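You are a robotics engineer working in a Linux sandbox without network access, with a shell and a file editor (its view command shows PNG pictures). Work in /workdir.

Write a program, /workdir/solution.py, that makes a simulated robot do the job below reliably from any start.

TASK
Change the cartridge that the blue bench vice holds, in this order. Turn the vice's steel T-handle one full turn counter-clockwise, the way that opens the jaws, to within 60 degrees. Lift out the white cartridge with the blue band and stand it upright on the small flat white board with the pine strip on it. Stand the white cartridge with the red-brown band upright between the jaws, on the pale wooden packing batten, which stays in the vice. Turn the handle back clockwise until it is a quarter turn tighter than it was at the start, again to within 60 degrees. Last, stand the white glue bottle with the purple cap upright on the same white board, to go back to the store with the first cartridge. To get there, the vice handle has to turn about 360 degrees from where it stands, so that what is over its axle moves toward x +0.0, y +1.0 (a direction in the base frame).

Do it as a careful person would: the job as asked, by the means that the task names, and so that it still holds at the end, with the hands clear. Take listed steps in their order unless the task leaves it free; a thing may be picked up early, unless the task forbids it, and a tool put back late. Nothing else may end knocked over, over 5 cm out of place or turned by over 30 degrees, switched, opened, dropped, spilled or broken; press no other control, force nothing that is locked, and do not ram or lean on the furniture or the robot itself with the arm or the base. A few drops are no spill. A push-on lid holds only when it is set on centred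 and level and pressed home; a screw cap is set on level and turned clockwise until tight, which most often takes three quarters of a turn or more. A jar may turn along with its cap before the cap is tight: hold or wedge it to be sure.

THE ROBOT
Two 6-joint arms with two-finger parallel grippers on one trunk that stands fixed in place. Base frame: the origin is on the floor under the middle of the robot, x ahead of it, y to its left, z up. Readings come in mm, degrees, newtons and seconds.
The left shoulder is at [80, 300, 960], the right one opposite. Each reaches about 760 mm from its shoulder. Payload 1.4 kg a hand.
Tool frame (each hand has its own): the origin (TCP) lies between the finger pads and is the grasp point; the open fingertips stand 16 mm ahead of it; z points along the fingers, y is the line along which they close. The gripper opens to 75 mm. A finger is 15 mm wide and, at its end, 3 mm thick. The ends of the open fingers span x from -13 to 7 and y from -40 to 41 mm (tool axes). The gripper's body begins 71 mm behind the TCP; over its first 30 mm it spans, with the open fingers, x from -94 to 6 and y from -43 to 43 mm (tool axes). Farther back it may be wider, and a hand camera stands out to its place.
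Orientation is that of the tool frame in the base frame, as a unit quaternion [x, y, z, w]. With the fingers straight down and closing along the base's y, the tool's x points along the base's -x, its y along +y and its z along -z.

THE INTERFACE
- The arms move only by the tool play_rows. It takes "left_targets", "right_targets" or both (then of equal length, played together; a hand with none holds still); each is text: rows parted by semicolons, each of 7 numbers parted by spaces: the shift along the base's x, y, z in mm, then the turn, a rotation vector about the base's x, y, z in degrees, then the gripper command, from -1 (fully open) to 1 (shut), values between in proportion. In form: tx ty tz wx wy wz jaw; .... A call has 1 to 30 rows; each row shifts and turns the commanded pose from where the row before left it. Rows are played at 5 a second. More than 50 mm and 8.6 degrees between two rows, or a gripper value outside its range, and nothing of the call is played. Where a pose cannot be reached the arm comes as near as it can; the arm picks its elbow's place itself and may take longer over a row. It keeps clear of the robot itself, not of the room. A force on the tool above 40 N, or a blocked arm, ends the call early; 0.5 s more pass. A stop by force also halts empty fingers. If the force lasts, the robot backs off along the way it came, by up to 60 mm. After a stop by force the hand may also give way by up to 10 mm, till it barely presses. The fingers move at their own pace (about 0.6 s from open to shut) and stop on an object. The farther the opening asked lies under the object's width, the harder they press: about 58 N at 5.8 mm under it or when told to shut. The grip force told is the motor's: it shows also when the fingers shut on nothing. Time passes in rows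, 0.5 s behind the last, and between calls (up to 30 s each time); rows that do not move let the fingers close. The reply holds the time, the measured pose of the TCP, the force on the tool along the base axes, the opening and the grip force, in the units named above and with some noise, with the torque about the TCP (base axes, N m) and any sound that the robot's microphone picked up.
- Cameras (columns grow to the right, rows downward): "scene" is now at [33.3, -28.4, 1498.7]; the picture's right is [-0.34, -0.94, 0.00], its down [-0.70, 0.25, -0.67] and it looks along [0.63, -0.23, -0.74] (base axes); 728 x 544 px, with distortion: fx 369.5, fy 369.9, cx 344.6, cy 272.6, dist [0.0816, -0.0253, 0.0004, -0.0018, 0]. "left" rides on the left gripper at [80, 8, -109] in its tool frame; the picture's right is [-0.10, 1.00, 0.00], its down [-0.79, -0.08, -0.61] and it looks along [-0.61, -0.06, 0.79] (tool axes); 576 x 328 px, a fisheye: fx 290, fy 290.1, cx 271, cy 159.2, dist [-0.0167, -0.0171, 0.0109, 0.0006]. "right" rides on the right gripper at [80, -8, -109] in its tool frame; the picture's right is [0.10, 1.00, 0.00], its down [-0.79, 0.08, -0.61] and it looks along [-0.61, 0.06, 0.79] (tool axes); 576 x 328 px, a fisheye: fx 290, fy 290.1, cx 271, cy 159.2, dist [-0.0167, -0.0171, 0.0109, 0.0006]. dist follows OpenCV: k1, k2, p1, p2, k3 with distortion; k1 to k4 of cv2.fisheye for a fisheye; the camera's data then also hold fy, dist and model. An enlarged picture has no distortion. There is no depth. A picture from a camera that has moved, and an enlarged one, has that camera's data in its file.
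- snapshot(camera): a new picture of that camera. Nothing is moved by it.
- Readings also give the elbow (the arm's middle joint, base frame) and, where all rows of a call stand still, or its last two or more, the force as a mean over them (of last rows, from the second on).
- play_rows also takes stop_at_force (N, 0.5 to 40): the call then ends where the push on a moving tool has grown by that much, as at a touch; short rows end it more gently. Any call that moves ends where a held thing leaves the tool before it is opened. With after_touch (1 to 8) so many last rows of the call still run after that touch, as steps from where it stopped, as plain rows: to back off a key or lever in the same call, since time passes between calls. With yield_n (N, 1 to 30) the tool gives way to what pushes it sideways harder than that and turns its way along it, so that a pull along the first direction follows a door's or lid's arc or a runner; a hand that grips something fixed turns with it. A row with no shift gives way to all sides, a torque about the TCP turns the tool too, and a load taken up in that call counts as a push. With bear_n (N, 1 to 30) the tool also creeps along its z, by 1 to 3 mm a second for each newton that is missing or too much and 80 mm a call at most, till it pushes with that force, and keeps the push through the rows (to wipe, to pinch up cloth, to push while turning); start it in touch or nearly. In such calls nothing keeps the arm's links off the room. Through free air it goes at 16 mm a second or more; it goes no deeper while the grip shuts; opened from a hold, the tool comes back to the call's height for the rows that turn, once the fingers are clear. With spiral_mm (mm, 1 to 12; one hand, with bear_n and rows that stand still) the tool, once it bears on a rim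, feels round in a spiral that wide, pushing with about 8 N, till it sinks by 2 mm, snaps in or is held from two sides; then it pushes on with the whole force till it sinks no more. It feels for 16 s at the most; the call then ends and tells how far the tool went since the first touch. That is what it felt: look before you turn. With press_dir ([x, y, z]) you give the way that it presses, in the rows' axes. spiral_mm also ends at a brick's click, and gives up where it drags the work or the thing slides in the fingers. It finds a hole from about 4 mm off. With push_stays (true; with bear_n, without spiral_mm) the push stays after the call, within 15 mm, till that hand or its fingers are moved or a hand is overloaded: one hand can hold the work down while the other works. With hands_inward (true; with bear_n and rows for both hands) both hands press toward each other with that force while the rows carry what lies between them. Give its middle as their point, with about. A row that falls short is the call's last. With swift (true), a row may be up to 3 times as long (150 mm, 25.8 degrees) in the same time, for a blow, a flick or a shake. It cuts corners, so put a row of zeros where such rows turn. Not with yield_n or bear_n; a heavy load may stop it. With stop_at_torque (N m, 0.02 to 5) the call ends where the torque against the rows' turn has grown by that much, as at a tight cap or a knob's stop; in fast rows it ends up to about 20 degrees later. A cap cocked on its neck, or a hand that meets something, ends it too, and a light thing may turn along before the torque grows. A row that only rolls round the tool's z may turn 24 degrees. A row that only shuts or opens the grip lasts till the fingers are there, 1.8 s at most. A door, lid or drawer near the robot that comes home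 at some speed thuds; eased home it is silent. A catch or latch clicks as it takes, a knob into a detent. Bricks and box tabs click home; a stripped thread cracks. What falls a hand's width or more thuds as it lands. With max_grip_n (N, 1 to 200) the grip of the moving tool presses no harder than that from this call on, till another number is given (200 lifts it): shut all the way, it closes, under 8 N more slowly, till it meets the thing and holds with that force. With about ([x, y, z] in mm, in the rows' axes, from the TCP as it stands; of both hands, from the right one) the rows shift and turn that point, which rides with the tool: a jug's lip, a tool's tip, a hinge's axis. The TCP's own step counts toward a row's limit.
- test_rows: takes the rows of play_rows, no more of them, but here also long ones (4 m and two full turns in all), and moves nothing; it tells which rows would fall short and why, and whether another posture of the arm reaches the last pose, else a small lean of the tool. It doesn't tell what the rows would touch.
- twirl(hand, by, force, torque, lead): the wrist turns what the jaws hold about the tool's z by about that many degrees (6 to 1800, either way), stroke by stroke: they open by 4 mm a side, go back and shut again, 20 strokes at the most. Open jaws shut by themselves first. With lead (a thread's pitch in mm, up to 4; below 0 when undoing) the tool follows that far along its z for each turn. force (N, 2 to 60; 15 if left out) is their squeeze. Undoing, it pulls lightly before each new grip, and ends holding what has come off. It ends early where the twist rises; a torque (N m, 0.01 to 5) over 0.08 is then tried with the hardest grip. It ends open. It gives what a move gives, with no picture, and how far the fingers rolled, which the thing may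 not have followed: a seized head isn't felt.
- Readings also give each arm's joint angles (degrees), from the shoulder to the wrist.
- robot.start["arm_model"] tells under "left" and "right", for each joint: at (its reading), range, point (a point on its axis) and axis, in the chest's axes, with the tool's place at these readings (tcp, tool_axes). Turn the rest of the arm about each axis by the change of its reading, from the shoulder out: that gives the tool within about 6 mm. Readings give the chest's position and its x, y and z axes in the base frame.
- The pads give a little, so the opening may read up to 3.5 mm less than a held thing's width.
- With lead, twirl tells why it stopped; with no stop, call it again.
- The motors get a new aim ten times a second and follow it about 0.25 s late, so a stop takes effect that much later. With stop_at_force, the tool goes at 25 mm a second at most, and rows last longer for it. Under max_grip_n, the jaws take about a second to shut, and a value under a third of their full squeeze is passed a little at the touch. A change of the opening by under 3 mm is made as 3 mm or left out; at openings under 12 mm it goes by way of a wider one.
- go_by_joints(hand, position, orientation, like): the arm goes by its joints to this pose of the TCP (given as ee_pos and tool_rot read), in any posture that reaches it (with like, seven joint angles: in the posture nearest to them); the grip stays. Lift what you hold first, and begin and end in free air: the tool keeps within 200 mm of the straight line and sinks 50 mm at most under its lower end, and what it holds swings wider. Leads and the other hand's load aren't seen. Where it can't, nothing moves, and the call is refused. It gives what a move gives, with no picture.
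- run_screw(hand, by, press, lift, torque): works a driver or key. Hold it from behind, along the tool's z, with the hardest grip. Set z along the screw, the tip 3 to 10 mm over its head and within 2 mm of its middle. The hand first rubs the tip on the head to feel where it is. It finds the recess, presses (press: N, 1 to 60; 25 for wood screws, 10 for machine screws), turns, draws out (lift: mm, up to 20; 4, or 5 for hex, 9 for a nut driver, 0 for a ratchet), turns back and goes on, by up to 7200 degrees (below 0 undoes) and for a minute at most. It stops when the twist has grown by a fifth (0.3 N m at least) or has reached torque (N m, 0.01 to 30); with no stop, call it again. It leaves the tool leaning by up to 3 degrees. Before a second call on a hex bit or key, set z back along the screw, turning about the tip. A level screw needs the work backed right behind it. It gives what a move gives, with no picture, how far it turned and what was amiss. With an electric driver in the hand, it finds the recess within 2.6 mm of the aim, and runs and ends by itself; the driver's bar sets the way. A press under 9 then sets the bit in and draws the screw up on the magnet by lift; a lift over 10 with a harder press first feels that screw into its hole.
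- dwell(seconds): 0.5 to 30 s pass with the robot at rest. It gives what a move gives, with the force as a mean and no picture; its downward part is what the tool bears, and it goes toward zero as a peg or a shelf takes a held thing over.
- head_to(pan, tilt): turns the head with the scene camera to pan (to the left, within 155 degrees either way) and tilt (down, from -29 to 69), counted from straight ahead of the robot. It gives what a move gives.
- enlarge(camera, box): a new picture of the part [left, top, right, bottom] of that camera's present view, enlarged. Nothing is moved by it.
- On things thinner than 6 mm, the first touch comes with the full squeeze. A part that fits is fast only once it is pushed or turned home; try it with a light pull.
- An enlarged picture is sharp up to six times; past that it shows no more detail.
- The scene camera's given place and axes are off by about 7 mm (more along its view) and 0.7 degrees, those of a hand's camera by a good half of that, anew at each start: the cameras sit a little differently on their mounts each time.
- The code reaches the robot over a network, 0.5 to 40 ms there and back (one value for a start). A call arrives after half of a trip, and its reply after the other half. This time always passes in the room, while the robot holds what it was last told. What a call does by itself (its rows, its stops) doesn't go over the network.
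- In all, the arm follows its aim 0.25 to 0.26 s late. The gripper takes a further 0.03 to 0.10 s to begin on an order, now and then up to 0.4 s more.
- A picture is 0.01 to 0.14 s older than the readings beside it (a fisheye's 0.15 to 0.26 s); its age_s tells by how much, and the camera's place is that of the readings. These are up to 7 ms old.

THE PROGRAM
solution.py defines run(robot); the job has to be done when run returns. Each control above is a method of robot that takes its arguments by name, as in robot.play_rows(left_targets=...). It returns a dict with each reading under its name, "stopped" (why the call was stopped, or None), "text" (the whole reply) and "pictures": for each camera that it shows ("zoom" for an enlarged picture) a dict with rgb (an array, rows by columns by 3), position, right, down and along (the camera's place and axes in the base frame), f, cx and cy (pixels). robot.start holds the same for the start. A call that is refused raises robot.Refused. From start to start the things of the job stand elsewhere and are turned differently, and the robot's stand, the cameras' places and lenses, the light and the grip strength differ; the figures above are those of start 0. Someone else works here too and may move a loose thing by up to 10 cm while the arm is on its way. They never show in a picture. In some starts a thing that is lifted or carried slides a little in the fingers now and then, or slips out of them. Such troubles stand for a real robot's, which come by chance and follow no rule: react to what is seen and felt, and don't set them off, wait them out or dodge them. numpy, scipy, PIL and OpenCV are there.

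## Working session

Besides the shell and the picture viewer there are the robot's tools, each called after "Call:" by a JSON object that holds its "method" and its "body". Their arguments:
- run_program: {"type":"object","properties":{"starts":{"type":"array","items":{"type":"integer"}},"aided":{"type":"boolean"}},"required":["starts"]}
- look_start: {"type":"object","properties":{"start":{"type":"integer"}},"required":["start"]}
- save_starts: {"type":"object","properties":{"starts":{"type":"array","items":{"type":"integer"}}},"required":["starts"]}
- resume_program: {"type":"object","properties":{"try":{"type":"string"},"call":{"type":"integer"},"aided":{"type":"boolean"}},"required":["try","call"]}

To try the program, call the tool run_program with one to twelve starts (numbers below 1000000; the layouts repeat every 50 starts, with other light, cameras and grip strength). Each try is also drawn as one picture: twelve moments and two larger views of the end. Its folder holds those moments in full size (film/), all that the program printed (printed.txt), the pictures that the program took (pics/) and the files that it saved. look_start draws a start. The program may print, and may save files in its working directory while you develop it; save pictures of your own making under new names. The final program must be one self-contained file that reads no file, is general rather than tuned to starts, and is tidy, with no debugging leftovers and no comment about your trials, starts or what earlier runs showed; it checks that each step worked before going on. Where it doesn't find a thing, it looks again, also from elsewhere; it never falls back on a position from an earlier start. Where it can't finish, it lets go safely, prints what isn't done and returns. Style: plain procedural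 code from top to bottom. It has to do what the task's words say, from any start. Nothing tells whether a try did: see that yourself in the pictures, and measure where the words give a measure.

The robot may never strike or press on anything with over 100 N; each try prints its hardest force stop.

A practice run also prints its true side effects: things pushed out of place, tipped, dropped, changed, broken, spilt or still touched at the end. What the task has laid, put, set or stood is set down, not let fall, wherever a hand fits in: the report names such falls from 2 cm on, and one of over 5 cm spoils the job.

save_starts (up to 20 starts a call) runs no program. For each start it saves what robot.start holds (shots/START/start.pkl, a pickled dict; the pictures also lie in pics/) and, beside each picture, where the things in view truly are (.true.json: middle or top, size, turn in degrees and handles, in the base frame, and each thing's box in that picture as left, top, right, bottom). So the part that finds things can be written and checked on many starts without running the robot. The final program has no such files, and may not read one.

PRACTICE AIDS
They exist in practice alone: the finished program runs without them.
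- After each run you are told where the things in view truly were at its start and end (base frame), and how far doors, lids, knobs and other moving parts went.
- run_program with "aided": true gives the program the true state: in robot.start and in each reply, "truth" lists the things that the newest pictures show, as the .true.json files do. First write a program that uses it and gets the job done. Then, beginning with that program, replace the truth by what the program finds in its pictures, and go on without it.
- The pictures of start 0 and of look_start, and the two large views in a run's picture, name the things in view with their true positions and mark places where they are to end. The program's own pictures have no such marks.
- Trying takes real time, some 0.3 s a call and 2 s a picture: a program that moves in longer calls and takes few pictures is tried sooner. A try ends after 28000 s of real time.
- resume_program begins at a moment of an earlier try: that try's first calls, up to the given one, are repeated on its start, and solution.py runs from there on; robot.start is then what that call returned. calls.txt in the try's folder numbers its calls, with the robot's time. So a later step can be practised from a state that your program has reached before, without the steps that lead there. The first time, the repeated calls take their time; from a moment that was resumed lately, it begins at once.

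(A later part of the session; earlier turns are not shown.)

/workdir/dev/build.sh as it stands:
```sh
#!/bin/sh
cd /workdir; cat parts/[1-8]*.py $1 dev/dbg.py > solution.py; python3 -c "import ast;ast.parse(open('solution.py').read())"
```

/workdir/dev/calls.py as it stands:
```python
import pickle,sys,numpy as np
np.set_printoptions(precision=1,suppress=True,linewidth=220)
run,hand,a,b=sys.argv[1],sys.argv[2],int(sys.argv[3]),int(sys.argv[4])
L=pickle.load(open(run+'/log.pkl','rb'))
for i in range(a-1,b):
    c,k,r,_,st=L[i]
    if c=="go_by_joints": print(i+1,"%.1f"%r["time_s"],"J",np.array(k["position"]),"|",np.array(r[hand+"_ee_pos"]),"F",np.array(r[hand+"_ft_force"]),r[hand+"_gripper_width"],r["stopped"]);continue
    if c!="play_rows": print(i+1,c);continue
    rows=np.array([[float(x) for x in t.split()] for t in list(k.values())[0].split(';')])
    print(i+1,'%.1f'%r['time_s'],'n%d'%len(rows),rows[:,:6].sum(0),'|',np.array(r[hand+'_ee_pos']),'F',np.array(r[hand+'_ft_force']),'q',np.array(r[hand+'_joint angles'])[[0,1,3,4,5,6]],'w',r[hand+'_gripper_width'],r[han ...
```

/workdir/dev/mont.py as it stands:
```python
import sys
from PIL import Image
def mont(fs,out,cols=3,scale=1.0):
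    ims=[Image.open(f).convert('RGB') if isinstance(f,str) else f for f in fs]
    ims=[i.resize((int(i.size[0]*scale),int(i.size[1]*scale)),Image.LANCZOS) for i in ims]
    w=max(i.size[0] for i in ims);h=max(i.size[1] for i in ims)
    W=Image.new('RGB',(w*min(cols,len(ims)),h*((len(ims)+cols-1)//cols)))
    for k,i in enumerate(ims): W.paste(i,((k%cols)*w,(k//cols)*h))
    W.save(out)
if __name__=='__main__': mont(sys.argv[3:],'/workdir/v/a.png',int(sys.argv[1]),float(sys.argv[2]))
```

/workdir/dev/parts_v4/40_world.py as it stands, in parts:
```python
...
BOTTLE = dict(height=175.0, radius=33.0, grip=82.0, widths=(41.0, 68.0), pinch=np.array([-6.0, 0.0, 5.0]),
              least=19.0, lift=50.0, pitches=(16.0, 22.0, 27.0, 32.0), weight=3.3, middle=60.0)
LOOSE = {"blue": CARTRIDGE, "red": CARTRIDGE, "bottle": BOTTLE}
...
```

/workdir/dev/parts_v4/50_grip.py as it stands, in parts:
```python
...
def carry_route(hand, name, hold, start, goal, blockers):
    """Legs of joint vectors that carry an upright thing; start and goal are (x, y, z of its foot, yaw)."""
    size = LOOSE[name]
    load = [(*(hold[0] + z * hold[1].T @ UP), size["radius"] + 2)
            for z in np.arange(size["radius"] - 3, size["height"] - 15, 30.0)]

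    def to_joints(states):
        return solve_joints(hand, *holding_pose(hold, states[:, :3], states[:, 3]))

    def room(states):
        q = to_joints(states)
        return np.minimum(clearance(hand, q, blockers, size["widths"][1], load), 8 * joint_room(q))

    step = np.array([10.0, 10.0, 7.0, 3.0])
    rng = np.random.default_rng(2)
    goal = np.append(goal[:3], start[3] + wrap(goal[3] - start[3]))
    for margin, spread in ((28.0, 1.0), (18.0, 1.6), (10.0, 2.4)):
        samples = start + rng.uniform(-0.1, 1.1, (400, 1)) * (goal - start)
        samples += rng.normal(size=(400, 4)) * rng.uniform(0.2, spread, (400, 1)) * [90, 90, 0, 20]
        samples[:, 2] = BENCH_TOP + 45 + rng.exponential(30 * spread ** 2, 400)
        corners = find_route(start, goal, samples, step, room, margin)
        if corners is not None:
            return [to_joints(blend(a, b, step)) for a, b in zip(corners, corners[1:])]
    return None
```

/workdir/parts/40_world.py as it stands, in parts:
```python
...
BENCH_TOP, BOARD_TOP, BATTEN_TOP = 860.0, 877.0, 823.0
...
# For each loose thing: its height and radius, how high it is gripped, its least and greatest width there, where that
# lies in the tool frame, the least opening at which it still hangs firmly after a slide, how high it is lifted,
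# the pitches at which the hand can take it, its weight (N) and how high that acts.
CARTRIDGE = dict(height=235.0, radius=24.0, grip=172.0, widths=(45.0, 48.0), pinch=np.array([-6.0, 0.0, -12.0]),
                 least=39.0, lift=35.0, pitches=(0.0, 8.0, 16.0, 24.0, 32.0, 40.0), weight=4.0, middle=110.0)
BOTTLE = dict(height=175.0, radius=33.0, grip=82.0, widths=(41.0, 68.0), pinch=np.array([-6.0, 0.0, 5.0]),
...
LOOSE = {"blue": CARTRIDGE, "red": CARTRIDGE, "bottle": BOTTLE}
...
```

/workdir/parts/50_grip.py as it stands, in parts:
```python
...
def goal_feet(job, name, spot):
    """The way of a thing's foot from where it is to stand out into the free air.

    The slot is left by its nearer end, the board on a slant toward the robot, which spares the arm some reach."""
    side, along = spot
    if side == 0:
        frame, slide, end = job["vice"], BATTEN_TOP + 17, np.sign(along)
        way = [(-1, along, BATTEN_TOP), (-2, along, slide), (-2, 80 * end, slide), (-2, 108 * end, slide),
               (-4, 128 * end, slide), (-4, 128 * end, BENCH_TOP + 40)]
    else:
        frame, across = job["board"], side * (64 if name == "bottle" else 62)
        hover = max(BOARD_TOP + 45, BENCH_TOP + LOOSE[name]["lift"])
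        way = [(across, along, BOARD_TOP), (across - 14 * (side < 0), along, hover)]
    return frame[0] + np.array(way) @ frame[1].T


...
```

```bash
cd /workdir; cp dev/parts_v4/40_world.py dev/parts_v4/50_grip.py parts/; python3 - <<'E'
def sub(f,a,b):
    s=open(f).read();assert s.count(a)==1,(f,a);open(f,'w').write(s.replace(a,b))
sub('parts/40_world.py','least=19.0, lift=50.0, pitches','least=19.0, lift=55.0, hover=68.0, pitches')
sub('parts/40_world.py','least=39.0, lift=35.0, pitches=(0.0, 8.0, 16.0, 24.0, 32.0, 40.0), weight=4.0, middle=110.0)','least=39.0, lift=35.0, hover=45.0, pitches=(0.0, 8.0, 16.0, 24.0, 32.0, 40.0), weight=4.0, middle=110.0)')
sub('parts/40_world.py','''how high it is lifted,
# the pitches at which the hand can take it, its weight (N) and how high that acts.''','''how high it is lifted off the
# bench and brought over the board, the pitches at which the hand can take it, its weight (N) and how high that acts.''')
sub('parts/50_grip.py',"""        frame, across = job["board"], side * (64 if name == "bottle" else 62)
        way = [(across, along, BOARD_TOP), (across - 14 * (side < 0), along, BOARD_TOP + 45)]""",
"""        frame, across, hover = job["board"], side * (64 if name == "bottle" else 62), LOOSE[name]["hover"]
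        way = [(across, along, BOARD_TOP), (across - 0.31 * hover * (side < 0), along, BOARD_TOP + hover)]""")
sub('parts/50_grip.py',"samples[:, 2] = BENCH_TOP + 45 + rng","samples[:, 2] = BENCH_TOP + size[\"hover\"] + rng")
E
(timeout 500 python3 dev/t6.py "[5,17,27,10,44]" "[(0,0)]" > /tmp/c0.txt 2>&1 &) ; timeout 500 python3 dev/t6.py "[18,6,47,12,46,23]" "[(0,0)]" > /tmp/c1.txt 2>&1; sleep 10; cat /tmp/c0.txt /tmp/c1.txt | sed 's/ v\[.*| bottle/ bottle/'
```

```text
 5 bottle  37 r p32 y  34, -29 s(-1, 105) n1 13.4
17 bottle  23 l p27 y -15, -28 s(-1, 120) n1 5.2
27 bottle  43 l p32 y -12, -20 s(-1, 105) n1 7.9
10 bottle  42 r p32 y  10,   8 s(-1, 105) n1 22.6
44 bottle  29 l p32 y  57, -32 s(-1, 120) n1 12.4
18 bottle   9 r p22 y   9,  -5 s(-1, 120) n1 18.1
 6 bottle  37 l p32 y -71, -21 s(-1, 105) n1 16.3
47 bottle  32 r p32 y -59, -61 s(-1, 120) n1 15.3
12 bottle  42 r p32 y  -7,   6 s(-1, 105) n1 16.4
46 bottle  40 l p22 y -49, -27 s(-1, 105) n1 11.3
23 bottle  37 l p22 y  16, -12 s(-1, 120) n1 39.9
```

```bash
cd /workdir; sed -i 's/least=19.0, lift=55.0/least=19.0, lift=50.0/' parts/40_world.py; sed -n 8,17p parts/40_world.py; sh dev/build.sh; python3 -c "import ast;ast.parse(open('solution.py').read())"
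```

```text
HUB = np.array([-186.0, 0.0, 777.0])
KNOB_RADIUS, SCREW_LEAD = 82.0, 4.0
# For each loose thing: its height and radius, how high it is gripped, its least and greatest width there, where that
# lies in the tool frame, the least opening at which it still hangs firmly after a slide, how high it is lifted off the
# bench and brought over the board, the pitches at which the hand can take it, its weight (N) and how high that acts.
CARTRIDGE = dict(height=235.0, radius=24.0, grip=172.0, widths=(45.0, 48.0), pinch=np.array([-6.0, 0.0, -12.0]),
                 least=39.0, lift=35.0, hover=45.0, pitches=(0.0, 8.0, 16.0, 24.0, 32.0, 40.0), weight=4.0, middle=110.0)
BOTTLE = dict(height=175.0, radius=33.0, grip=82.0, widths=(41.0, 68.0), pinch=np.array([-6.0, 0.0, 5.0]),
              least=19.0, lift=50.0, hover=68.0, pitches=(16.0, 22.0, 27.0, 32.0), weight=3.3, middle=60.0)
LOOSE = {"blue": CARTRIDGE, "red": CARTRIDGE, "bottle": BOTTLE}
```

Call:
{"method": "run_program", "body": {"starts": [163,172,173,174,175,176,177,178,179,180,181,182]}}

```text
start 163: the program ran to its end; ended at 568 s after 319 calls; force stops 0; side effects: none; picture: runs/056_start163/film.png
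truly, at the start (base frame, mm): vice handle middle [574.0, -148.0, 777.0], turned to 720.0 degrees (shut 0.0, open 4900.0); silicone cartridge middle [672.0, -20.0, 940.0], turned 45.0 degrees; cleated board middle [733.0, 215.0, 868.0], turned 135.0 degrees; adhesive cartridge middle [479.0, 327.0, 977.0], turned 36.0 degrees; pale batten middle [687.0, -35.0, 808.0], turned 45.0 degrees; glue bottle middle [561.0, 407.0, 947.0], turned -145.0 degrees; vice jaw middle [659.0, -62.0, 813.0], slid to 6.0 (shut -2.0, open 55.0); pine cleat middle [733.0, 215.0, 886.0], turned 135.0 degrees
truly, at the end (base frame, mm): vice handle middle [574.0, -147.0, 777.0], turned to 799.9 degrees (shut 0.0, open 4900.0); silicone cartridge middle [704.0, 175.0, 994.0], turned 64.0 degrees; cleated board middle [733.0, 215.0, 868.0], turned 135.0 degrees; adhesive cartridge middle [680.0, -27.0, 940.0], turned -15.0 degrees; pale batten middle [687.0, -34.0, 808.0], turned 45.0 degrees; glue bottle middle [612.0, 241.0, 965.0], turned 150.0 degrees
truly, parts that move: vice handle turns from 0 (shut) to 4900 (open) degrees: 720 at the start, 363.1 to 799.9 on the way, 799.9 at the end; vice jaw slides from -2 (shut) to 55 (open) mm: 6 at the start, 2 to 6.9 on the way, 6.9 at the end; right cleat screw slides from -1 (shut) to 27 (open) mm: 26 at the start, 26 to 26 on the way, 26 at the end; back right carcass screw slides from -1 (shut) to 23 (open) mm: 0 at the start, 0 to 0 on the way, 0 at the end; front right carcass screw slides from -1 (shut) to 23 (open) mm: 0 at the start, 0 to 0 on the way, 0 at the end; left cleat screw slides from -1 (shut) to 27 (open) mm: 26 at the start, 26 to 26 on the way, 26 at the end

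start 172: the program ran to its end; ended at 586 s after 333 calls; force stops 0; side effects: none; picture: runs/056_start172/film.png
truly, at the start (base frame, mm): vice handle middle [201.0, -510.0, 777.0], turned to 720.0 degrees (shut 0.0, open 4900.0); silicone cartridge middle [362.0, -490.0, 940.0], turned 0.0 degrees; cleated board middle [570.0, -412.0, 868.0], turned 90.0 degrees; adhesive cartridge middle [481.0, -159.0, 977.0], turned 180.0 degrees; pale batten middle [361.0, -510.0, 808.0], turned 0.0 degrees; glue bottle middle [428.0, -270.0, 947.0], turned 99.0 degrees; vice jaw middle [322.0, -510.0, 813.0], slid to 6.0 (shut -2.0, open 55.0); worktop end piece middle [620.0, -662.0, 914.0], turned 0.0 degrees; pine cleat middle [570.0, -412.0, 886.0], turned 90.0 degrees
truly, at the end (base frame, mm): vice handle middle [202.0, -510.0, 777.0], turned to 807.1 degrees (shut 0.0, open 4900.0); silicone cartridge middle [507.0, -468.0, 994.0], turned 34.0 degrees; cleated board middle [570.0, -412.0, 868.0], turned 90.0 degrees; adhesive cartridge middle [362.0, -520.0, 940.0], turned 150.0 degrees; pale batten middle [362.0, -510.0, 808.0], turned 0.0 degrees; glue bottle middle [502.0, -313.0, 964.0], turned 152.0 degrees
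truly, parts that move: vice handle turns from 0 (shut) to 4900 (open) degrees: 720 at the start, 351.8 to 807.1 on the way, 807.1 at the end; vice jaw slides from -2 (shut) to 55 (open) mm: 6 at the start, 1.9 to 7 on the way, 7 at the end; right cleat screw slides from -1 (shut) to 27 (open) mm: 26 at the start, 26 to 26 on the way, 26 at the end; left cleat screw slides from -1 (shut) to 27 (open) mm: 26 at the start, 26 to 26 on the way, 26 at the end; back right carcass screw slides from -1 (shut) to 23 (open) mm: 0 at the start, 0 to 0 on the way, 0 at the end; front right carcass screw slides from -1 (shut) to 23 (open) mm: 0 at the start, 0 to 0 on the way, 0 at the end

start 173: the program ran to its end; ended at 728 s after 474 calls; force stops 0; side effects: none; picture: runs/056_start173/film.png
truly, at the start (base frame, mm): vice handle middle [574.0, -218.0, 777.0], turned to 720.0 degrees (shut 0.0, open 4900.0); silicone cartridge middle [672.0, -91.0, 940.0], turned 45.0 degrees; cleated board middle [761.0, 54.0, 868.0], turned 135.0 degrees; adhesive cartridge middle [452.0, 243.0, 977.0], turned -63.0 degrees; pale batten middle [687.0, -105.0, 808.0], turned 45.0 degrees; glue bottle middle [517.0, 183.0, 947.0], turned 19.0 degrees; vice jaw middle [659.0, -133.0, 813.0], slid to 6.0 (shut -2.0, open 55.0); front right carcass screw middle [791.0, 409.0, 1023.0], slid to 0.0 (shut -1.0, open 23.0); pine cleat middle [761.0, 54.0, 886.0], turned 135.0 degrees; back right carcass screw middle [918.0, 282.0, 1023.0], slid to 0.0 (shut -1.0, open 23.0)
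truly, at the end (base frame, mm): vice handle middle [574.0, -218.0, 777.0], turned to 805.1 degrees (shut 0.0, open 4900.0); silicone cartridge middle [706.0, 29.0, 994.0], turned 68.0 degrees; cleated board middle [761.0, 54.0, 868.0], turned 135.0 degrees; adhesive cartridge middle [679.0, -96.0, 940.0], turned -45.0 degrees; pale batten middle [687.0, -105.0, 808.0], turned 45.0 degrees; glue bottle middle [632.0, 93.0, 964.0], turned -33.0 degrees
truly, parts that move: vice handle turns from 0 (shut) to 4900 (open) degrees: 720 at the start, 364.9 to 805.1 on the way, 805.1 at the end; vice jaw slides from -2 (shut) to 55 (open) mm: 6 at the start, 2.1 to 6.9 on the way, 6.9 at the end; front right carcass screw slides from -1 (shut) to 23 (open) mm: 0 at the start, 0 to 0 on the way, 0 at the end; back right carcass screw slides from -1 (shut) to 23 (open) mm: 0 at the start, 0 to 0 on the way, 0 at the end; left cleat screw slides from -1 (shut) to 27 (open) mm: 26 at the start, 26 to 26 on the way, 26 at the end; right cleat screw slides from -1 (shut) to 27 (open) mm: 26 at the start, 26 to 26 on the way, 26 at the end

start 174: the program ran to its end; ended at 526 s after 304 calls; force stops 0; side effects: none; picture: runs/056_start174/film.png
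truly, at the start (base frame, mm): vice handle middle [201.0, -510.0, 777.0], turned to 720.0 degrees (shut 0.0, open 4900.0); silicone cartridge middle [362.0, -490.0, 940.0], turned 0.0 degrees; cleated board middle [570.0, -386.0, 868.0], turned 90.0 degrees; adhesive cartridge middle [478.0, -58.0, 977.0], turned -5.0 degrees; pale batten middle [361.0, -510.0, 808.0], turned 0.0 degrees; glue bottle middle [467.0, -150.0, 947.0], turned -177.0 degrees; vice jaw middle [322.0, -510.0, 813.0], slid to 6.0 (shut -2.0, open 55.0); worktop end piece middle [620.0, -636.0, 914.0], turned 0.0 degrees; pine cleat middle [570.0, -386.0, 886.0], turned 90.0 degrees
truly, at the end (base frame, mm): vice handle middle [202.0, -510.0, 777.0], turned to 804.8 degrees (shut 0.0, open 4900.0); silicone cartridge middle [506.0, -442.0, 994.0], turned 29.0 degrees; cleated board middle [570.0, -386.0, 868.0], turned 90.0 degrees; adhesive cartridge middle [362.0, -525.0, 940.0], turned -30.0 degrees; pale batten middle [362.0, -510.0, 808.0], turned 0.0 degrees; glue bottle middle [505.0, -282.0, 965.0], turned -178.0 degrees
truly, parts that move: vice handle turns from 0 (shut) to 4900 (open) degrees: 720 at the start, 350.1 to 804.8 on the way, 804.8 at the end; vice jaw slides from -2 (shut) to 55 (open) mm: 6 at the start, 1.9 to 6.9 on the way, 6.9 at the end; right cleat screw slides from -1 (shut) to 27 (open) mm: 26 at the start, 26 to 26 on the way, 26 at the end; left cleat screw slides from -1 (shut) to 27 (open) mm: 26 at the start, 26 to 26 on the way, 26 at the end; back right carcass screw slides from -1 (shut) to 23 (open) mm: 0 at the start, 0 to 0 on the way, 0 at the end; front right carcass screw slides from -1 (shut) to 23 (open) mm: 0 at the start, 0 to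 0 on the way, 0 at the end

start 175: the program ran to its end; ended at 567 s after 327 calls; force stops 0; side effects: none; picture: runs/056_start175/film.png
truly, at the start (base frame, mm): vice handle middle [538.0, -183.0, 777.0], turned to 720.0 degrees (shut 0.0, open 4900.0); silicone cartridge middle [637.0, -55.0, 940.0], turned 45.0 degrees; cleated board middle [700.0, 177.0, 868.0], turned 135.0 degrees; adhesive cartridge middle [402.0, 279.0, 977.0], turned 107.0 degrees; pale batten middle [652.0, -70.0, 808.0], turned 45.0 degrees; glue bottle middle [515.0, 159.0, 947.0], turned -53.0 degrees; vice jaw middle [623.0, -98.0, 813.0], slid to 6.0 (shut -2.0, open 55.0); pine cleat middle [700.0, 177.0, 886.0], turned 135.0 degrees; front right carcass screw middle [756.0, 444.0, 1023.0], slid to 0.0 (shut -1.0, open 23.0)
truly, at the end (base frame, mm): vice handle middle [539.0, -182.0, 777.0], turned to 804.2 degrees (shut 0.0, open 4900.0); silicone cartridge middle [698.0, 94.0, 994.0], turned 96.0 degrees; cleated board middle [700.0, 177.0, 868.0], turned 135.0 degrees; adhesive cartridge middle [643.0, -61.0, 940.0], turned 75.0 degrees; pale batten middle [652.0, -70.0, 808.0], turned 45.0 degrees; glue bottle middle [609.0, 166.0, 964.0], turned -35.0 degrees
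truly, parts that move: vice handle turns from 0 (shut) to 4900 (open) degrees: 720 at the start, 360.1 to 804.2 on the way, 804.2 at the end; vice jaw slides from -2 (shut) to 55 (open) mm: 6 at the start, 2 to 6.9 on the way, 6.9 at the end; front right carcass screw slides from -1 (shut) to 23 (open) mm: 0 at the start, 0 to 0 on the way, 0 at the end; right cleat screw slides from -1 (shut) to 27 (open) mm: 26 at the start, 26 to 26 on the way, 26 at the end; left cleat screw slides from -1 (shut) to 27 (open) mm: 26 at the start, 26 to 26 on the way, 26 at the end; back right carcass screw slides from -1 (shut) to 23 (open) mm: 0 at the start, 0 to 0 on the way, 0 at the end
The red-band cartridge has slipped in the fingers.

start 176: the program ran to its end; ended at 468 s after 276 calls; force stops 0; side effects: none; picture: runs/056_start176/film.png
truly, at the start (base frame, mm): vice handle middle [301.0, -510.0, 777.0], turned to 720.0 degrees (shut 0.0, open 4900.0); silicone cartridge middle [462.0, -490.0, 940.0], turned 0.0 degrees; cleated board middle [670.0, -366.0, 868.0], turned 90.0 degrees; adhesive cartridge middle [551.0, -55.0, 977.0], turned -25.0 degrees; pale batten middle [461.0, -510.0, 808.0], turned 0.0 degrees; glue bottle middle [551.0, -134.0, 947.0], turned 83.0 degrees; vice jaw middle [422.0, -510.0, 813.0], slid to 6.0 (shut -2.0, open 55.0)
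truly, at the end (base frame, mm): vice handle middle [302.0, -510.0, 777.0], turned to 805.1 degrees (shut 0.0, open 4900.0); silicone cartridge middle [608.0, -419.0, 994.0], turned 12.0 degrees; cleated board middle [670.0, -366.0, 868.0], turned 90.0 degrees; adhesive cartridge middle [462.0, -495.0, 940.0], turned -30.0 degrees; pale batten middle [462.0, -510.0, 808.0], turned 0.0 degrees; glue bottle middle [584.0, -240.0, 964.0], turned 15.0 degrees
truly, parts that move: vice handle turns from 0 (shut) to 4900 (open) degrees: 720 at the start, 356.2 to 805.1 on the way, 805.1 at the end; vice jaw slides from -2 (shut) to 55 (open) mm: 6 at the start, 2 to 6.9 on the way, 6.9 at the end; left cleat screw slides from -1 (shut) to 27 (open) mm: 26 at the start, 26 to 26 on the way, 26 at the end; back right carcass screw slides from -1 (shut) to 23 (open) mm: 0 at the start, 0 to 0 on the way, 0 at the end; front right carcass screw slides from -1 (shut) to 23 (open) mm: 0 at the start, 0 to 0 on the way, 0 at the end; right cleat screw slides from -1 (shut) to 27 (open) mm: 26 at the start, 26 to 26 on the way, 26 at the end

start 177: the program ran to its end; ended at 485 s after 278 calls; force stops 0; side effects: none; picture: runs/056_start177/film.png
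truly, at the start (base frame, mm): vice handle middle [351.0, -210.0, 777.0], turned to 720.0 degrees (shut 0.0, open 4900.0); silicone cartridge middle [512.0, -190.0, 940.0], turned 0.0 degrees; cleated board middle [720.0, -27.0, 868.0], turned 90.0 degrees; adhesive cartridge middle [607.0, 264.0, 977.0], turned 173.0 degrees; pale batten middle [511.0, -210.0, 808.0], turned 0.0 degrees; glue bottle middle [689.0, 246.0, 947.0], turned -14.0 degrees; vice jaw middle [472.0, -210.0, 813.0], slid to 6.0 (shut -2.0, open 55.0); worktop end piece middle [770.0, -277.0, 914.0], turned 0.0 degrees; pine cleat middle [720.0, -27.0, 886.0], turned 90.0 degrees
truly, at the end (base frame, mm): vice handle middle [352.0, -210.0, 777.0], turned to 807.6 degrees (shut 0.0, open 4900.0); silicone cartridge middle [656.0, -130.0, 994.0], turned 4.0 degrees; cleated board middle [720.0, -27.0, 868.0], turned 90.0 degrees; adhesive cartridge middle [512.0, -202.0, 940.0], turned 150.0 degrees; pale batten middle [512.0, -210.0, 808.0], turned 0.0 degrees; glue bottle middle [660.0, 75.0, 964.0], turned -29.0 degrees
truly, parts that move: vice handle turns from 0 (shut) to 4900 (open) degrees: 720 at the start, 360.4 to 807.6 on the way, 807.6 at the end; vice jaw slides from -2 (shut) to 55 (open) mm: 6 at the start, 2 to 7 on the way, 7 at the end; right cleat screw slides from -1 (shut) to 27 (open) mm: 26 at the start, 26 to 26 on the way, 26 at the end; back right carcass screw slides from -1 (shut) to 23 (open) mm: 0 at the start, 0 to 0 on the way, 0 at the end; front right carcass screw slides from -1 (shut) to 23 (open) mm: 0 at the start, 0 to 0 on the way, 0 at the end; left cleat screw slides from -1 (shut) to 27 (open) mm: 26 at the start, 26 to 26 on the way, 26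 at the end

start 178: the program ran to its end; ended at 495 s after 291 calls; force stops 0; side effects: none; picture: runs/056_start178/film.png
truly, at the start (base frame, mm): vice handle middle [251.0, -510.0, 777.0], turned to 720.0 degrees (shut 0.0, open 4900.0); silicone cartridge middle [412.0, -490.0, 940.0], turned 0.0 degrees; cleated board middle [620.0, -327.0, 868.0], turned 90.0 degrees; adhesive cartridge middle [543.0, -51.0, 977.0], turned 75.0 degrees; pale batten middle [411.0, -510.0, 808.0], turned 0.0 degrees; glue bottle middle [573.0, -123.0, 947.0], turned 11.0 degrees; vice jaw middle [372.0, -510.0, 813.0], slid to 6.0 (shut -2.0, open 55.0)
truly, at the end (base frame, mm): vice handle middle [252.0, -510.0, 777.0], turned to 806.6 degrees (shut 0.0, open 4900.0); silicone cartridge middle [557.0, -379.0, 994.0], turned 6.0 degrees; cleated board middle [620.0, -327.0, 868.0], turned 90.0 degrees; adhesive cartridge middle [412.0, -497.0, 940.0], turned 90.0 degrees; pale batten middle [412.0, -510.0, 808.0], turned 0.0 degrees; glue bottle middle [554.0, -226.0, 965.0], turned 9.0 degrees
truly, parts that move: vice handle turns from 0 (shut) to 4900 (open) degrees: 720 at the start, 354 to 806.6 on the way, 806.6 at the end; vice jaw slides from -2 (shut) to 55 (open) mm: 6 at the start, 1.9 to 7 on the way, 7 at the end; left cleat screw slides from -1 (shut) to 27 (open) mm: 26 at the start, 26 to 26 on the way, 26 at the end; front right carcass screw slides from -1 (shut) to 23 (open) mm: 0 at the start, 0 to 0 on the way, 0 at the end; back right carcass screw slides from -1 (shut) to 23 (open) mm: 0 at the start, 0 to 0 on the way, 0 at the end; right cleat screw slides from -1 (shut) to 27 (open) mm: 26 at the start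, 26 to 26 on the way, 26 at the end
The red-band cartridge has slipped in the fingers.

start 179: the program ran to its end; ended at 454 s after 265 calls; force stops 0; side effects: none; picture: runs/056_start179/film.png
truly, at the start (base frame, mm): vice handle middle [251.0, -510.0, 777.0], turned to 720.0 degrees (shut 0.0, open 4900.0); silicone cartridge middle [412.0, -490.0, 940.0], turned 0.0 degrees; cleated board middle [579.0, -450.0, 868.0], turned 90.0 degrees; adhesive cartridge middle [504.0, -30.0, 977.0], turned 60.0 degrees; pale batten middle [411.0, -510.0, 808.0], turned 0.0 degrees; glue bottle middle [487.0, -226.0, 947.0], turned -83.0 degrees; vice jaw middle [372.0, -510.0, 813.0], slid to 6.0 (shut -2.0, open 55.0); pine cleat middle [579.0, -450.0, 886.0], turned 90.0 degrees
truly, at the end (base frame, mm): vice handle middle [252.0, -510.0, 777.0], turned to 804.8 degrees (shut 0.0, open 4900.0); silicone cartridge middle [517.0, -561.0, 994.0], turned 0.0 degrees; cleated board middle [579.0, -450.0, 868.0], turned 90.0 degrees; adhesive cartridge middle [412.0, -493.0, 940.0], turned 30.0 degrees; pale batten middle [412.0, -510.0, 808.0], turned 0.0 degrees; glue bottle middle [512.0, -352.0, 964.0], turned -36.0 degrees
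truly, parts that move: vice handle turns from 0 (shut) to 4900 (open) degrees: 720 at the start, 351.1 to 804.8 on the way, 804.8 at the end; vice jaw slides from -2 (shut) to 55 (open) mm: 6 at the start, 1.9 to 6.9 on the way, 6.9 at the end; right cleat screw slides from -1 (shut) to 27 (open) mm: 26 at the start, 26 to 26 on the way, 26 at the end; left cleat screw slides from -1 (shut) to 27 (open) mm: 26 at the start, 26 to 26 on the way, 26 at the end; back right carcass screw slides from -1 (shut) to 23 (open) mm: 0 at the start, 0 to 0 on the way, 0 at the end; front right carcass screw slides from -1 (shut) to 23 (open) mm: 0 at the start, 0 to 0 on the way, 0 at the end

start 180: the program ran to its end; ended at 646 s after 345 calls; force stops 0; side effects: none; picture: runs/056_start180/film.png
truly, at the start (base frame, mm): vice handle middle [538.0, -183.0, 777.0], turned to 720.0 degrees (shut 0.0, open 4900.0); silicone cartridge middle [637.0, -55.0, 940.0], turned 45.0 degrees; cleated board middle [701.0, 175.0, 868.0], turned 135.0 degrees; adhesive cartridge middle [458.0, 203.0, 977.0], turned 46.0 degrees; pale batten middle [652.0, -70.0, 808.0], turned 45.0 degrees; glue bottle middle [509.0, 361.0, 947.0], turned 4.0 degrees; vice jaw middle [623.0, -98.0, 813.0], slid to 6.0 (shut -2.0, open 55.0); pine cleat middle [701.0, 175.0, 886.0], turned 135.0 degrees
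truly, at the end (base frame, mm): vice handle middle [539.0, -182.0, 777.0], turned to 806.3 degrees (shut 0.0, open 4900.0); silicone cartridge middle [654.0, 142.0, 994.0], turned 104.0 degrees; cleated board middle [701.0, 175.0, 868.0], turned 135.0 degrees; adhesive cartridge middle [649.0, -66.0, 940.0], turned 15.0 degrees; pale batten middle [652.0, -70.0, 808.0], turned 45.0 degrees; glue bottle middle [589.0, 210.0, 964.0], turned -37.0 degrees
truly, parts that move: vice handle turns from 0 (shut) to 4900 (open) degrees: 720 at the start, 357.2 to 806.3 on the way, 806.3 at the end; vice jaw slides from -2 (shut) to 55 (open) mm: 6 at the start, 2 to 7 on the way, 7 at the end; front right carcass screw slides from -1 (shut) to 23 (open) mm: 0 at the start, 0 to 0 on the way, 0 at the end; right cleat screw slides from -1 (shut) to 27 (open) mm: 26 at the start, 26 to 26 on the way, 26 at the end; left cleat screw slides from -1 (shut) to 27 (open) mm: 26 at the start, 26 to 26 on the way, 26 at the end; back right carcass screw slides from -1 (shut) to 23 (open) mm: 0 at the start, 0 to 0 on the way, 0 at the end
The red-band cartridge has slipped in the fingers.

start 181: the program ran to its end; ended at 675 s after 405 calls; force stops 0; side effects: none; picture: runs/056_start181/film.png
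truly, at the start (base frame, mm): vice handle middle [609.0, -183.0, 777.0], turned to 720.0 degrees (shut 0.0, open 4900.0); silicone cartridge middle [708.0, -55.0, 940.0], turned 45.0 degrees; cleated board middle [783.0, 165.0, 868.0], turned 135.0 degrees; adhesive cartridge middle [467.0, 281.0, 977.0], turned 94.0 degrees; pale batten middle [722.0, -70.0, 808.0], turned 45.0 degrees; glue bottle middle [588.0, 272.0, 947.0], turned 42.0 degrees; vice jaw middle [694.0, -98.0, 813.0], slid to 6.0 (shut -2.0, open 55.0)
truly, at the end (base frame, mm): vice handle middle [610.0, -182.0, 777.0], turned to 798.9 degrees (shut 0.0, open 4900.0); silicone cartridge middle [743.0, 120.0, 994.0], turned 69.0 degrees; cleated board middle [783.0, 165.0, 868.0], turned 135.0 degrees; adhesive cartridge middle [713.0, -60.0, 940.0], turned 75.0 degrees; pale batten middle [723.0, -70.0, 808.0], turned 45.0 degrees; glue bottle middle [660.0, 192.0, 964.0], turned -24.0 degrees
truly, parts that move: vice handle turns from 0 (shut) to 4900 (open) degrees: 720 at the start, 363.5 to 798.9 on the way, 798.9 at the end; vice jaw slides from -2 (shut) to 55 (open) mm: 6 at the start, 2 to 6.9 on the way, 6.9 at the end; left cleat screw slides from -1 (shut) to 27 (open) mm: 26 at the start, 26 to 26 on the way, 26 at the end; right cleat screw slides from -1 (shut) to 27 (open) mm: 26 at the start, 26 to 26 on the way, 26 at the end; back right carcass screw slides from -1 (shut) to 23 (open) mm: 0 at the start, 0 to 0 on the way, 0 at the end; front right carcass screw slides from -1 (shut) to 23 (open) mm: 0 at the start, 0 to 0 on the way, 0 at the end

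start 182: the program ran to its end; ended at 552 s after 313 calls; force stops 0; side effects: none; picture: runs/056_start182/film.png
truly, at the start (base frame, mm): vice handle middle [201.0, -510.0, 777.0], turned to 720.0 degrees (shut 0.0, open 4900.0); silicone cartridge middle [362.0, -490.0, 940.0], turned 0.0 degrees; cleated board middle [525.0, -450.0, 868.0], turned 90.0 degrees; adhesive cartridge middle [463.0, -64.0, 977.0], turned 169.0 degrees; pale batten middle [361.0, -510.0, 808.0], turned 0.0 degrees; glue bottle middle [540.0, -188.0, 947.0], turned 143.0 degrees; vice jaw middle [322.0, -510.0, 813.0], slid to 6.0 (shut -2.0, open 55.0); pine cleat middle [525.0, -450.0, 886.0], turned 90.0 degrees; worktop end piece middle [575.0, -700.0, 914.0], turned 0.0 degrees
truly, at the end (base frame, mm): vice handle middle [202.0, -510.0, 777.0], turned to 806.8 degrees (shut 0.0, open 4900.0); silicone cartridge middle [457.0, -559.0, 994.0], turned -3.0 degrees; cleated board middle [525.0, -450.0, 868.0], turned 90.0 degrees; adhesive cartridge middle [362.0, -493.0, 940.0], turned 90.0 degrees; pale batten middle [362.0, -510.0, 808.0], turned 0.0 degrees; glue bottle middle [460.0, -349.0, 964.0], turned 170.0 degrees
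truly, parts that move: vice handle turns from 0 (shut) to 4900 (open) degrees: 720 at the start, 349.8 to 806.8 on the way, 806.8 at the end; vice jaw slides from -2 (shut) to 55 (open) mm: 6 at the start, 1.9 to 7 on the way, 7 at the end; left cleat screw slides from -1 (shut) to 27 (open) mm: 26 at the start, 26 to 26 on the way, 26 at the end; back right carcass screw slides from -1 (shut) to 23 (open) mm: 0 at the start, 0 to 0 on the way, 0 at the end; right cleat screw slides from -1 (shut) to 27 (open) mm: 26 at the start, 26 to 26 on the way, 26 at the end; front right carcass screw slides from -1 (shut) to 23 (open) mm: 0 at the start, 0 to 0 on the way, 0 at the end
```

```bash
cd /workdir; cat dev/brief.sh; sh dev/brief.sh runs/056_start* | cut -c1-400; tail -32 runs/056_start176/notes.txt
```

```text
for d in "$@"; do echo "== ${d#runs/} $(cat $d/printed.txt | tr '\n' ' ')"; python3 - $d <<'P'
import sys,re
L=open(sys.argv[1]+'/notes.txt').read().split('\n');o=[]
for l in L:
    w=l.split()
    if len(w)<2: continue
    v=[float(x) for x in re.search(r'\[([-\d. e]*)\]',l).group(1).split()] if re.search(r'\[([-\d. e]*)\]',l) else None
    n=sum(x*x for x in v[:3])**.5 if v else 0
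    if w[1] in('blue','red','bottle'): o.append(w[1].upper())
    elif w[1]=='STOP': o.append(w[0]+':STOP '+l.split('):')[-1][:28])
    elif w[1]=='SOUND': o.append(l)
    elif w[1]=='spring' and n>9: o.append(f'{w[0]}:spring{v}')
    elif w[1]=='lifted' and n>11: o.append(f'{w[0]}:lifted{v}')
    elif w[1]=='off' and n>9: o.append(f'{w[0]}:off{v}')
    elif w[1:3]==['stands','off'] and n>9: o.append(f'{w[0]}:standsoff{v}')
    elif w[1]=='slide' and n>10: o.append(f'{w[0]}:slide{v[:3]}')
    elif w[1]=='stands' and w[-1]=='False': o.append(f'{w[0]}:no {w[2]}')
    elif w[1]=='held' and float(w[-1])<.42: o.append(f'{w[0]}:blind')
    elif w[1]=='gripped': o.append('G'+w[2][:4])
print('  ',' '.join(o))
P
done
== 056_start163 
   BLUE BLUE G46.0 131:spring[0.6, -0.5, -28.3] RED RED G44.1 174:slide[-11.8, 0.9, -4.5] 177:slide[-11.7, 0.8, -12.5] BOTTLE BOTTLE G39.0
== 056_start172 
   BLUE G46.2 RED G46.0 BOTTLE BOTTLE G47.0 316:standsoff[-7.2, -0.2, -7.4]
== 056_start173 
   BLUE BLUE G45.0 112:STOP  the arm was blocked; the co BLUE G45.0 RED RED G45.0 273:STOP  the arm was blocked; the co 394:STOP  the arm was blocked (hand o BOTTLE G39.1
== 056_start174 
   BLUE G45.8 RED G45.8 BOTTLE G39.2 287:standsoff[-7.3, -0.4, -6.9]
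== 056_start175 The red-band cartridge has slipped in the fingers. 
   BLUE G45.2 109:blind RED G44.5 156:lifted[2.3, 5.4, 10.5] 157:slide[-15.0, 1.7, -42.9] 160:spring[-1.3, -1.3, -44.4] RED G44.1 186:slide[-11.0, 0.3, 0.2] BOTTLE BOTTLE G39.4
== 056_start176 
   BLUE G45.2 RED G45.6 BOTTLE BOTTLE G37.8
== 056_start177 
   BLUE G46.1 RED G45.0 BOTTLE G40.8 266:spring[-5.2, 2.4, -10.3]
== 056_start178 The red-band cartridge has slipped in the fingers. 
   BLUE G45.8 RED G45.6 138:STOP  the held thing left the too 141:spring[-1.3, 1.0, -20.2] RED G45.5 BOTTLE G39.0 272:blind
== 056_start179 
   BLUE G44.4 101:blind RED G45.0 BOTTLE G46.8 247:standsoff[-6.9, 0.5, -6.2]
== 056_start180 The red-band cartridge has slipped in the fingers. 
   BLUE BLUE G45.9 122:blind RED G44.6 164:STOP  the held thing left the too RED G44.6 BOTTLE G38.9 327:blind
== 056_start181 
   BLUE G45.0 BLUE G45.8 168:STOP  the arm was blocked; the co RED G45.4 BOTTLE G38.9 394:spring[-7.0, 0.6, -17.8]
== 056_start182 
   BLUE G44.8 127:blind RED G45.8 BOTTLE G38.5 295:standsoff[-10.9, 2.1, -7.4]
224 bottle {'merit': np.float64(40.312231830738924), 'hand': 'right', 'pitch': 32.0, 'yaw': np.float64(71.78875603010947), 'slope': 32, 'spot': (-1, 105)}
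227 hand right bottle [ 0.4 12.4 -0.5  2.2 -0.3 -1.4 -6. ] 0.46 True
230 hand right bottle [ 3.5 21.1  4.8  4.8 -1.1 -2.2 -5.1] 0.40 True
235 board [ 671.2 -356.9   -0.2] [ 671.5 -356.6   -0.1] 0.70
237 stands blue [ 613.2 -414.1  877. ] [ 0.2  0.3 -8.7] 0.58 True
239 stands red [ 468.2 -490.7  823. ] [-0.2  0.1  2.6] 0.58 True
241 stands bottle [ 553.  -127.5  860. ] [-0.2 -0.  86.2] 0.53 True
241 bottle {'merit': np.float64(40.31991750254984), 'hand': 'right', 'pitch': 32.0, 'yaw': np.float64(71.79057091953592), 'slope': 32, 'spot': (-1, 105)}
244 hand right bottle [-1.8 10.1 -0.9  2.5 -0.4 -2.1 -4.6] 0.45 True
246 hand right bottle [ 2.1 18.9  4.2  3.9 -0.4 -2.  -3.4] 0.43 True
249   gripped 37.80 [  8.   34.2  83.6  23.7  52.8 -43.2] 71.79 86.24
251    lifted [2.2 1.1 4.3]
252 sag 2 -15.00 37.80
252  carry bottle [ 607.6 -251.6  877. ] 6.99 28 1
254    off [ 1.5 -0.6  1.9]
255 sag 33 -7.00 37.80
255 hover bottle right (array([65.2, -2.1, 43.8]), array([[-0.5, -0. ,  0.9],
       [ 0. ,  1. ,  0. ],
       [-0.9,  0. , -0.5]])) [ 590.1 -233.2  951.1]
257 held right bottle [ 2.1 18.9  4.2] [21.9  3.2 10.2  1.6  5. ] 0.60
259 board [ 671.5 -356.6   -0.1] [ 672.2 -356.7    0.1] 0.50
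260    off [-1.6 -0.4 -1.5]
262    off [1.2 1.1 2. ]
263    lower 19.48 3.80 1.32
264    lower 19.07 0.60 -0.66
264    stands off [-0.3  0.4  1.5]
265    spring [-1.6  0.2 -2.1]
270 board [ 671.5 -356.6   -0.1] [ 671.5 -356.5   -0.1] 0.69
272 stands blue [ 613.4 -413.8  877. ] [ 0.3 -0.2 -3.5] 0.58 True
274 stands red [ 467.9 -490.6  823. ] [-0.2 -0.1  3.1] 0.58 True
276 stands bottle [ 607.3 -251.1  877. ] [-19.6  17.8  13.8] 0.61 True
276 cpu 93.90
```

```bash
cd /workdir; P=runs/056_start176/pics; ls $P/*.png | tail -12 | tr '\n' ' '; python3 dev/calls.py runs/056_start176 right 246 268; python3 dev/mont.py 3 0.9 $(ls $P/*.png | tail -10 | head -6) $(ls $P/*.png | tail -1)
```

```text
runs/056_start176/pics/274_zoom.png runs/056_start176/pics/276_zoom.png runs/056_start176/pics/280_right.png runs/056_start176/pics/282_right.png runs/056_start176/pics/288_right.png runs/056_start176/pics/291_right.png runs/056_start176/pics/293_zoom.png runs/056_start176/pics/295_zoom.png runs/056_start176/pics/307_zoom.png runs/056_start176/pics/309_zoom.png runs/056_start176/pics/312_zoom.png runs/056_start176/pics/314_zoom.png 246 snapshot
247 424.9 n5 [ 17.1  55.8 -27.3   1.4   0.4  -0.3] | [ 551.  -114.5  946.2] F [-0.1 -0.7  1.4] q [  8.   33.7  84.   22.9  36.8 -43.1] w 74.9 0.3  []
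248 426.0 n3 [ 1.3 -0.9 -2.  -0.4  0.1 -0.2] | [ 550.3 -115.   942.3] F [-4.9 -0.4 -0.1] q [  8.1  34.   83.9  23.4  37.2 -43.3] w 74.9 0.1  []
249 427.5 n3 [0. 0. 0. 0. 0. 0.] | [ 550.7 -115.3  942.4] F [ 0.7 -1.1  1.9] q [  8.   34.2  83.6  23.7  37.2 -43.2] w 37.8 59.0  []
250 430.4 n10 [ 6.3  3.9 71.5  1.9 -3.7  1.2] | [ 556.  -114.6  983.2] F [-0.7  1.3 -4.7] q [  8.   33.8  74.7  32.8  37.1 -43.2] w 37.8 59.2  []
251 431.9 n5 [-3.  -1.1  7.2 -0.   0.  -0.1] | [ 554.5 -115.   996.6] F [ 6.3 -0.5 -1.5] q [  8.   33.1  72.9  35.2  37.1 -43.2] w 37.8 59.2  []
252 snapshot
253 436.2 n19 [  34.6 -120.7   45.5    4.8   -1.   -65.7] | [ 585.4 -234.3 1036.9] F [ 4.9 -0.3 -0.7] q [ 6.7 14.4 95.9  7.  88.9  0.9] w 37.8 58.8  []
254 437.9 n6 [ -4.    0.9 -10.2   0.1   1.   -0.2] | [ 581.8 -234.3 1029.2] F [ 3.7  0.  -0.6] q [ 6.8 14.1 97.9  5.8 89.1  1.3] w 37.8 58.6  []
255 snapshot
256 head_to
257 enlarge
258 head_to
259 enlarge
260 442.3 n5 [-0.5  0.8 -2.  -0.1  0.5  0.1] | [ 579.6 -234.1 1025.9] F [ 5.1  0.5 -0.8] q [ 6.8 14.  98.2  6.2 89.1  1.4] w 37.8 58.7  []
261 445.2 n12 [ 24.5   0.8 -61.9  -0.2  -0.2  -0. ] | [ 602.  -232.5  973.1] F [ 1.2 -0.2 -0.4] q [  6.7  21.2 101.7  -5.3  89.1   1.3] w 37.8 58.5  []
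262 446.7 n5 [ 0.3 -0.8 -8.1 -0.2  0.5  0.1] | [ 602.7 -232.4  965.3] F [0.  0.  0.1] q [  6.8  22.  102.3  -6.3  89.2   1.2] w 37.8 58.3  []
263 448.8 n8 [ -7.3  -0.9 -19.8  -0.4   3.6  -0. ] | [ 602.2 -232.7  961.5] F [0.4 1.  1. ] q [  6.8  22.2 102.7  -6.7  89.3   1.2] w 37.8 58.6  []
264 451.0 n8 [ -8.4  -1.1 -19.1  -0.4   3.6  -0. ] | [ 601.9 -232.8  960.9] F [-2.7 -1.8  3. ] q [  6.8  22.3 102.6  -6.5  89.3   1.2] w 37.8 59.0  []
265 452.7 n3 [0. 0. 0. 0. 0. 0.] | [ 600.3 -232.6  958.8] F [-1.  -0.5  2.1] q [  6.8  22.3 102.6  -6.   89.3   1.2] w 74.9 0.0  []
266 453.8 n3 [ 1.6 -0.2  2.1 -0.  -0.5 -0.2] | [ 599.8 -232.9  954.2] F [-1.2  0.1  2.1] q [  6.8  22.7 102.7  -5.9  89.3   1.2] w 74.9 0.3  []
267 455.5 n6 [-74.5  -8.7  39.9   0.3  -1.1  -0.1] | [ 526.6 -241.6  983.6] F [ 3.8 -0.6  0.6] q [  6.8   5.4 117.3  -3.   89.4   1.2] w 74.9 0.0  []
268 462.7 n29 [-602.7 -476.9  246.     0.5  -10.5 -114.8] | [ -79.1 -719.1 1232.3] F [-0.3 -0.4  2.3] q [-108.5   10.9   50.2   58.9   89.5   -0.6] w 74.9 0.0  []
```

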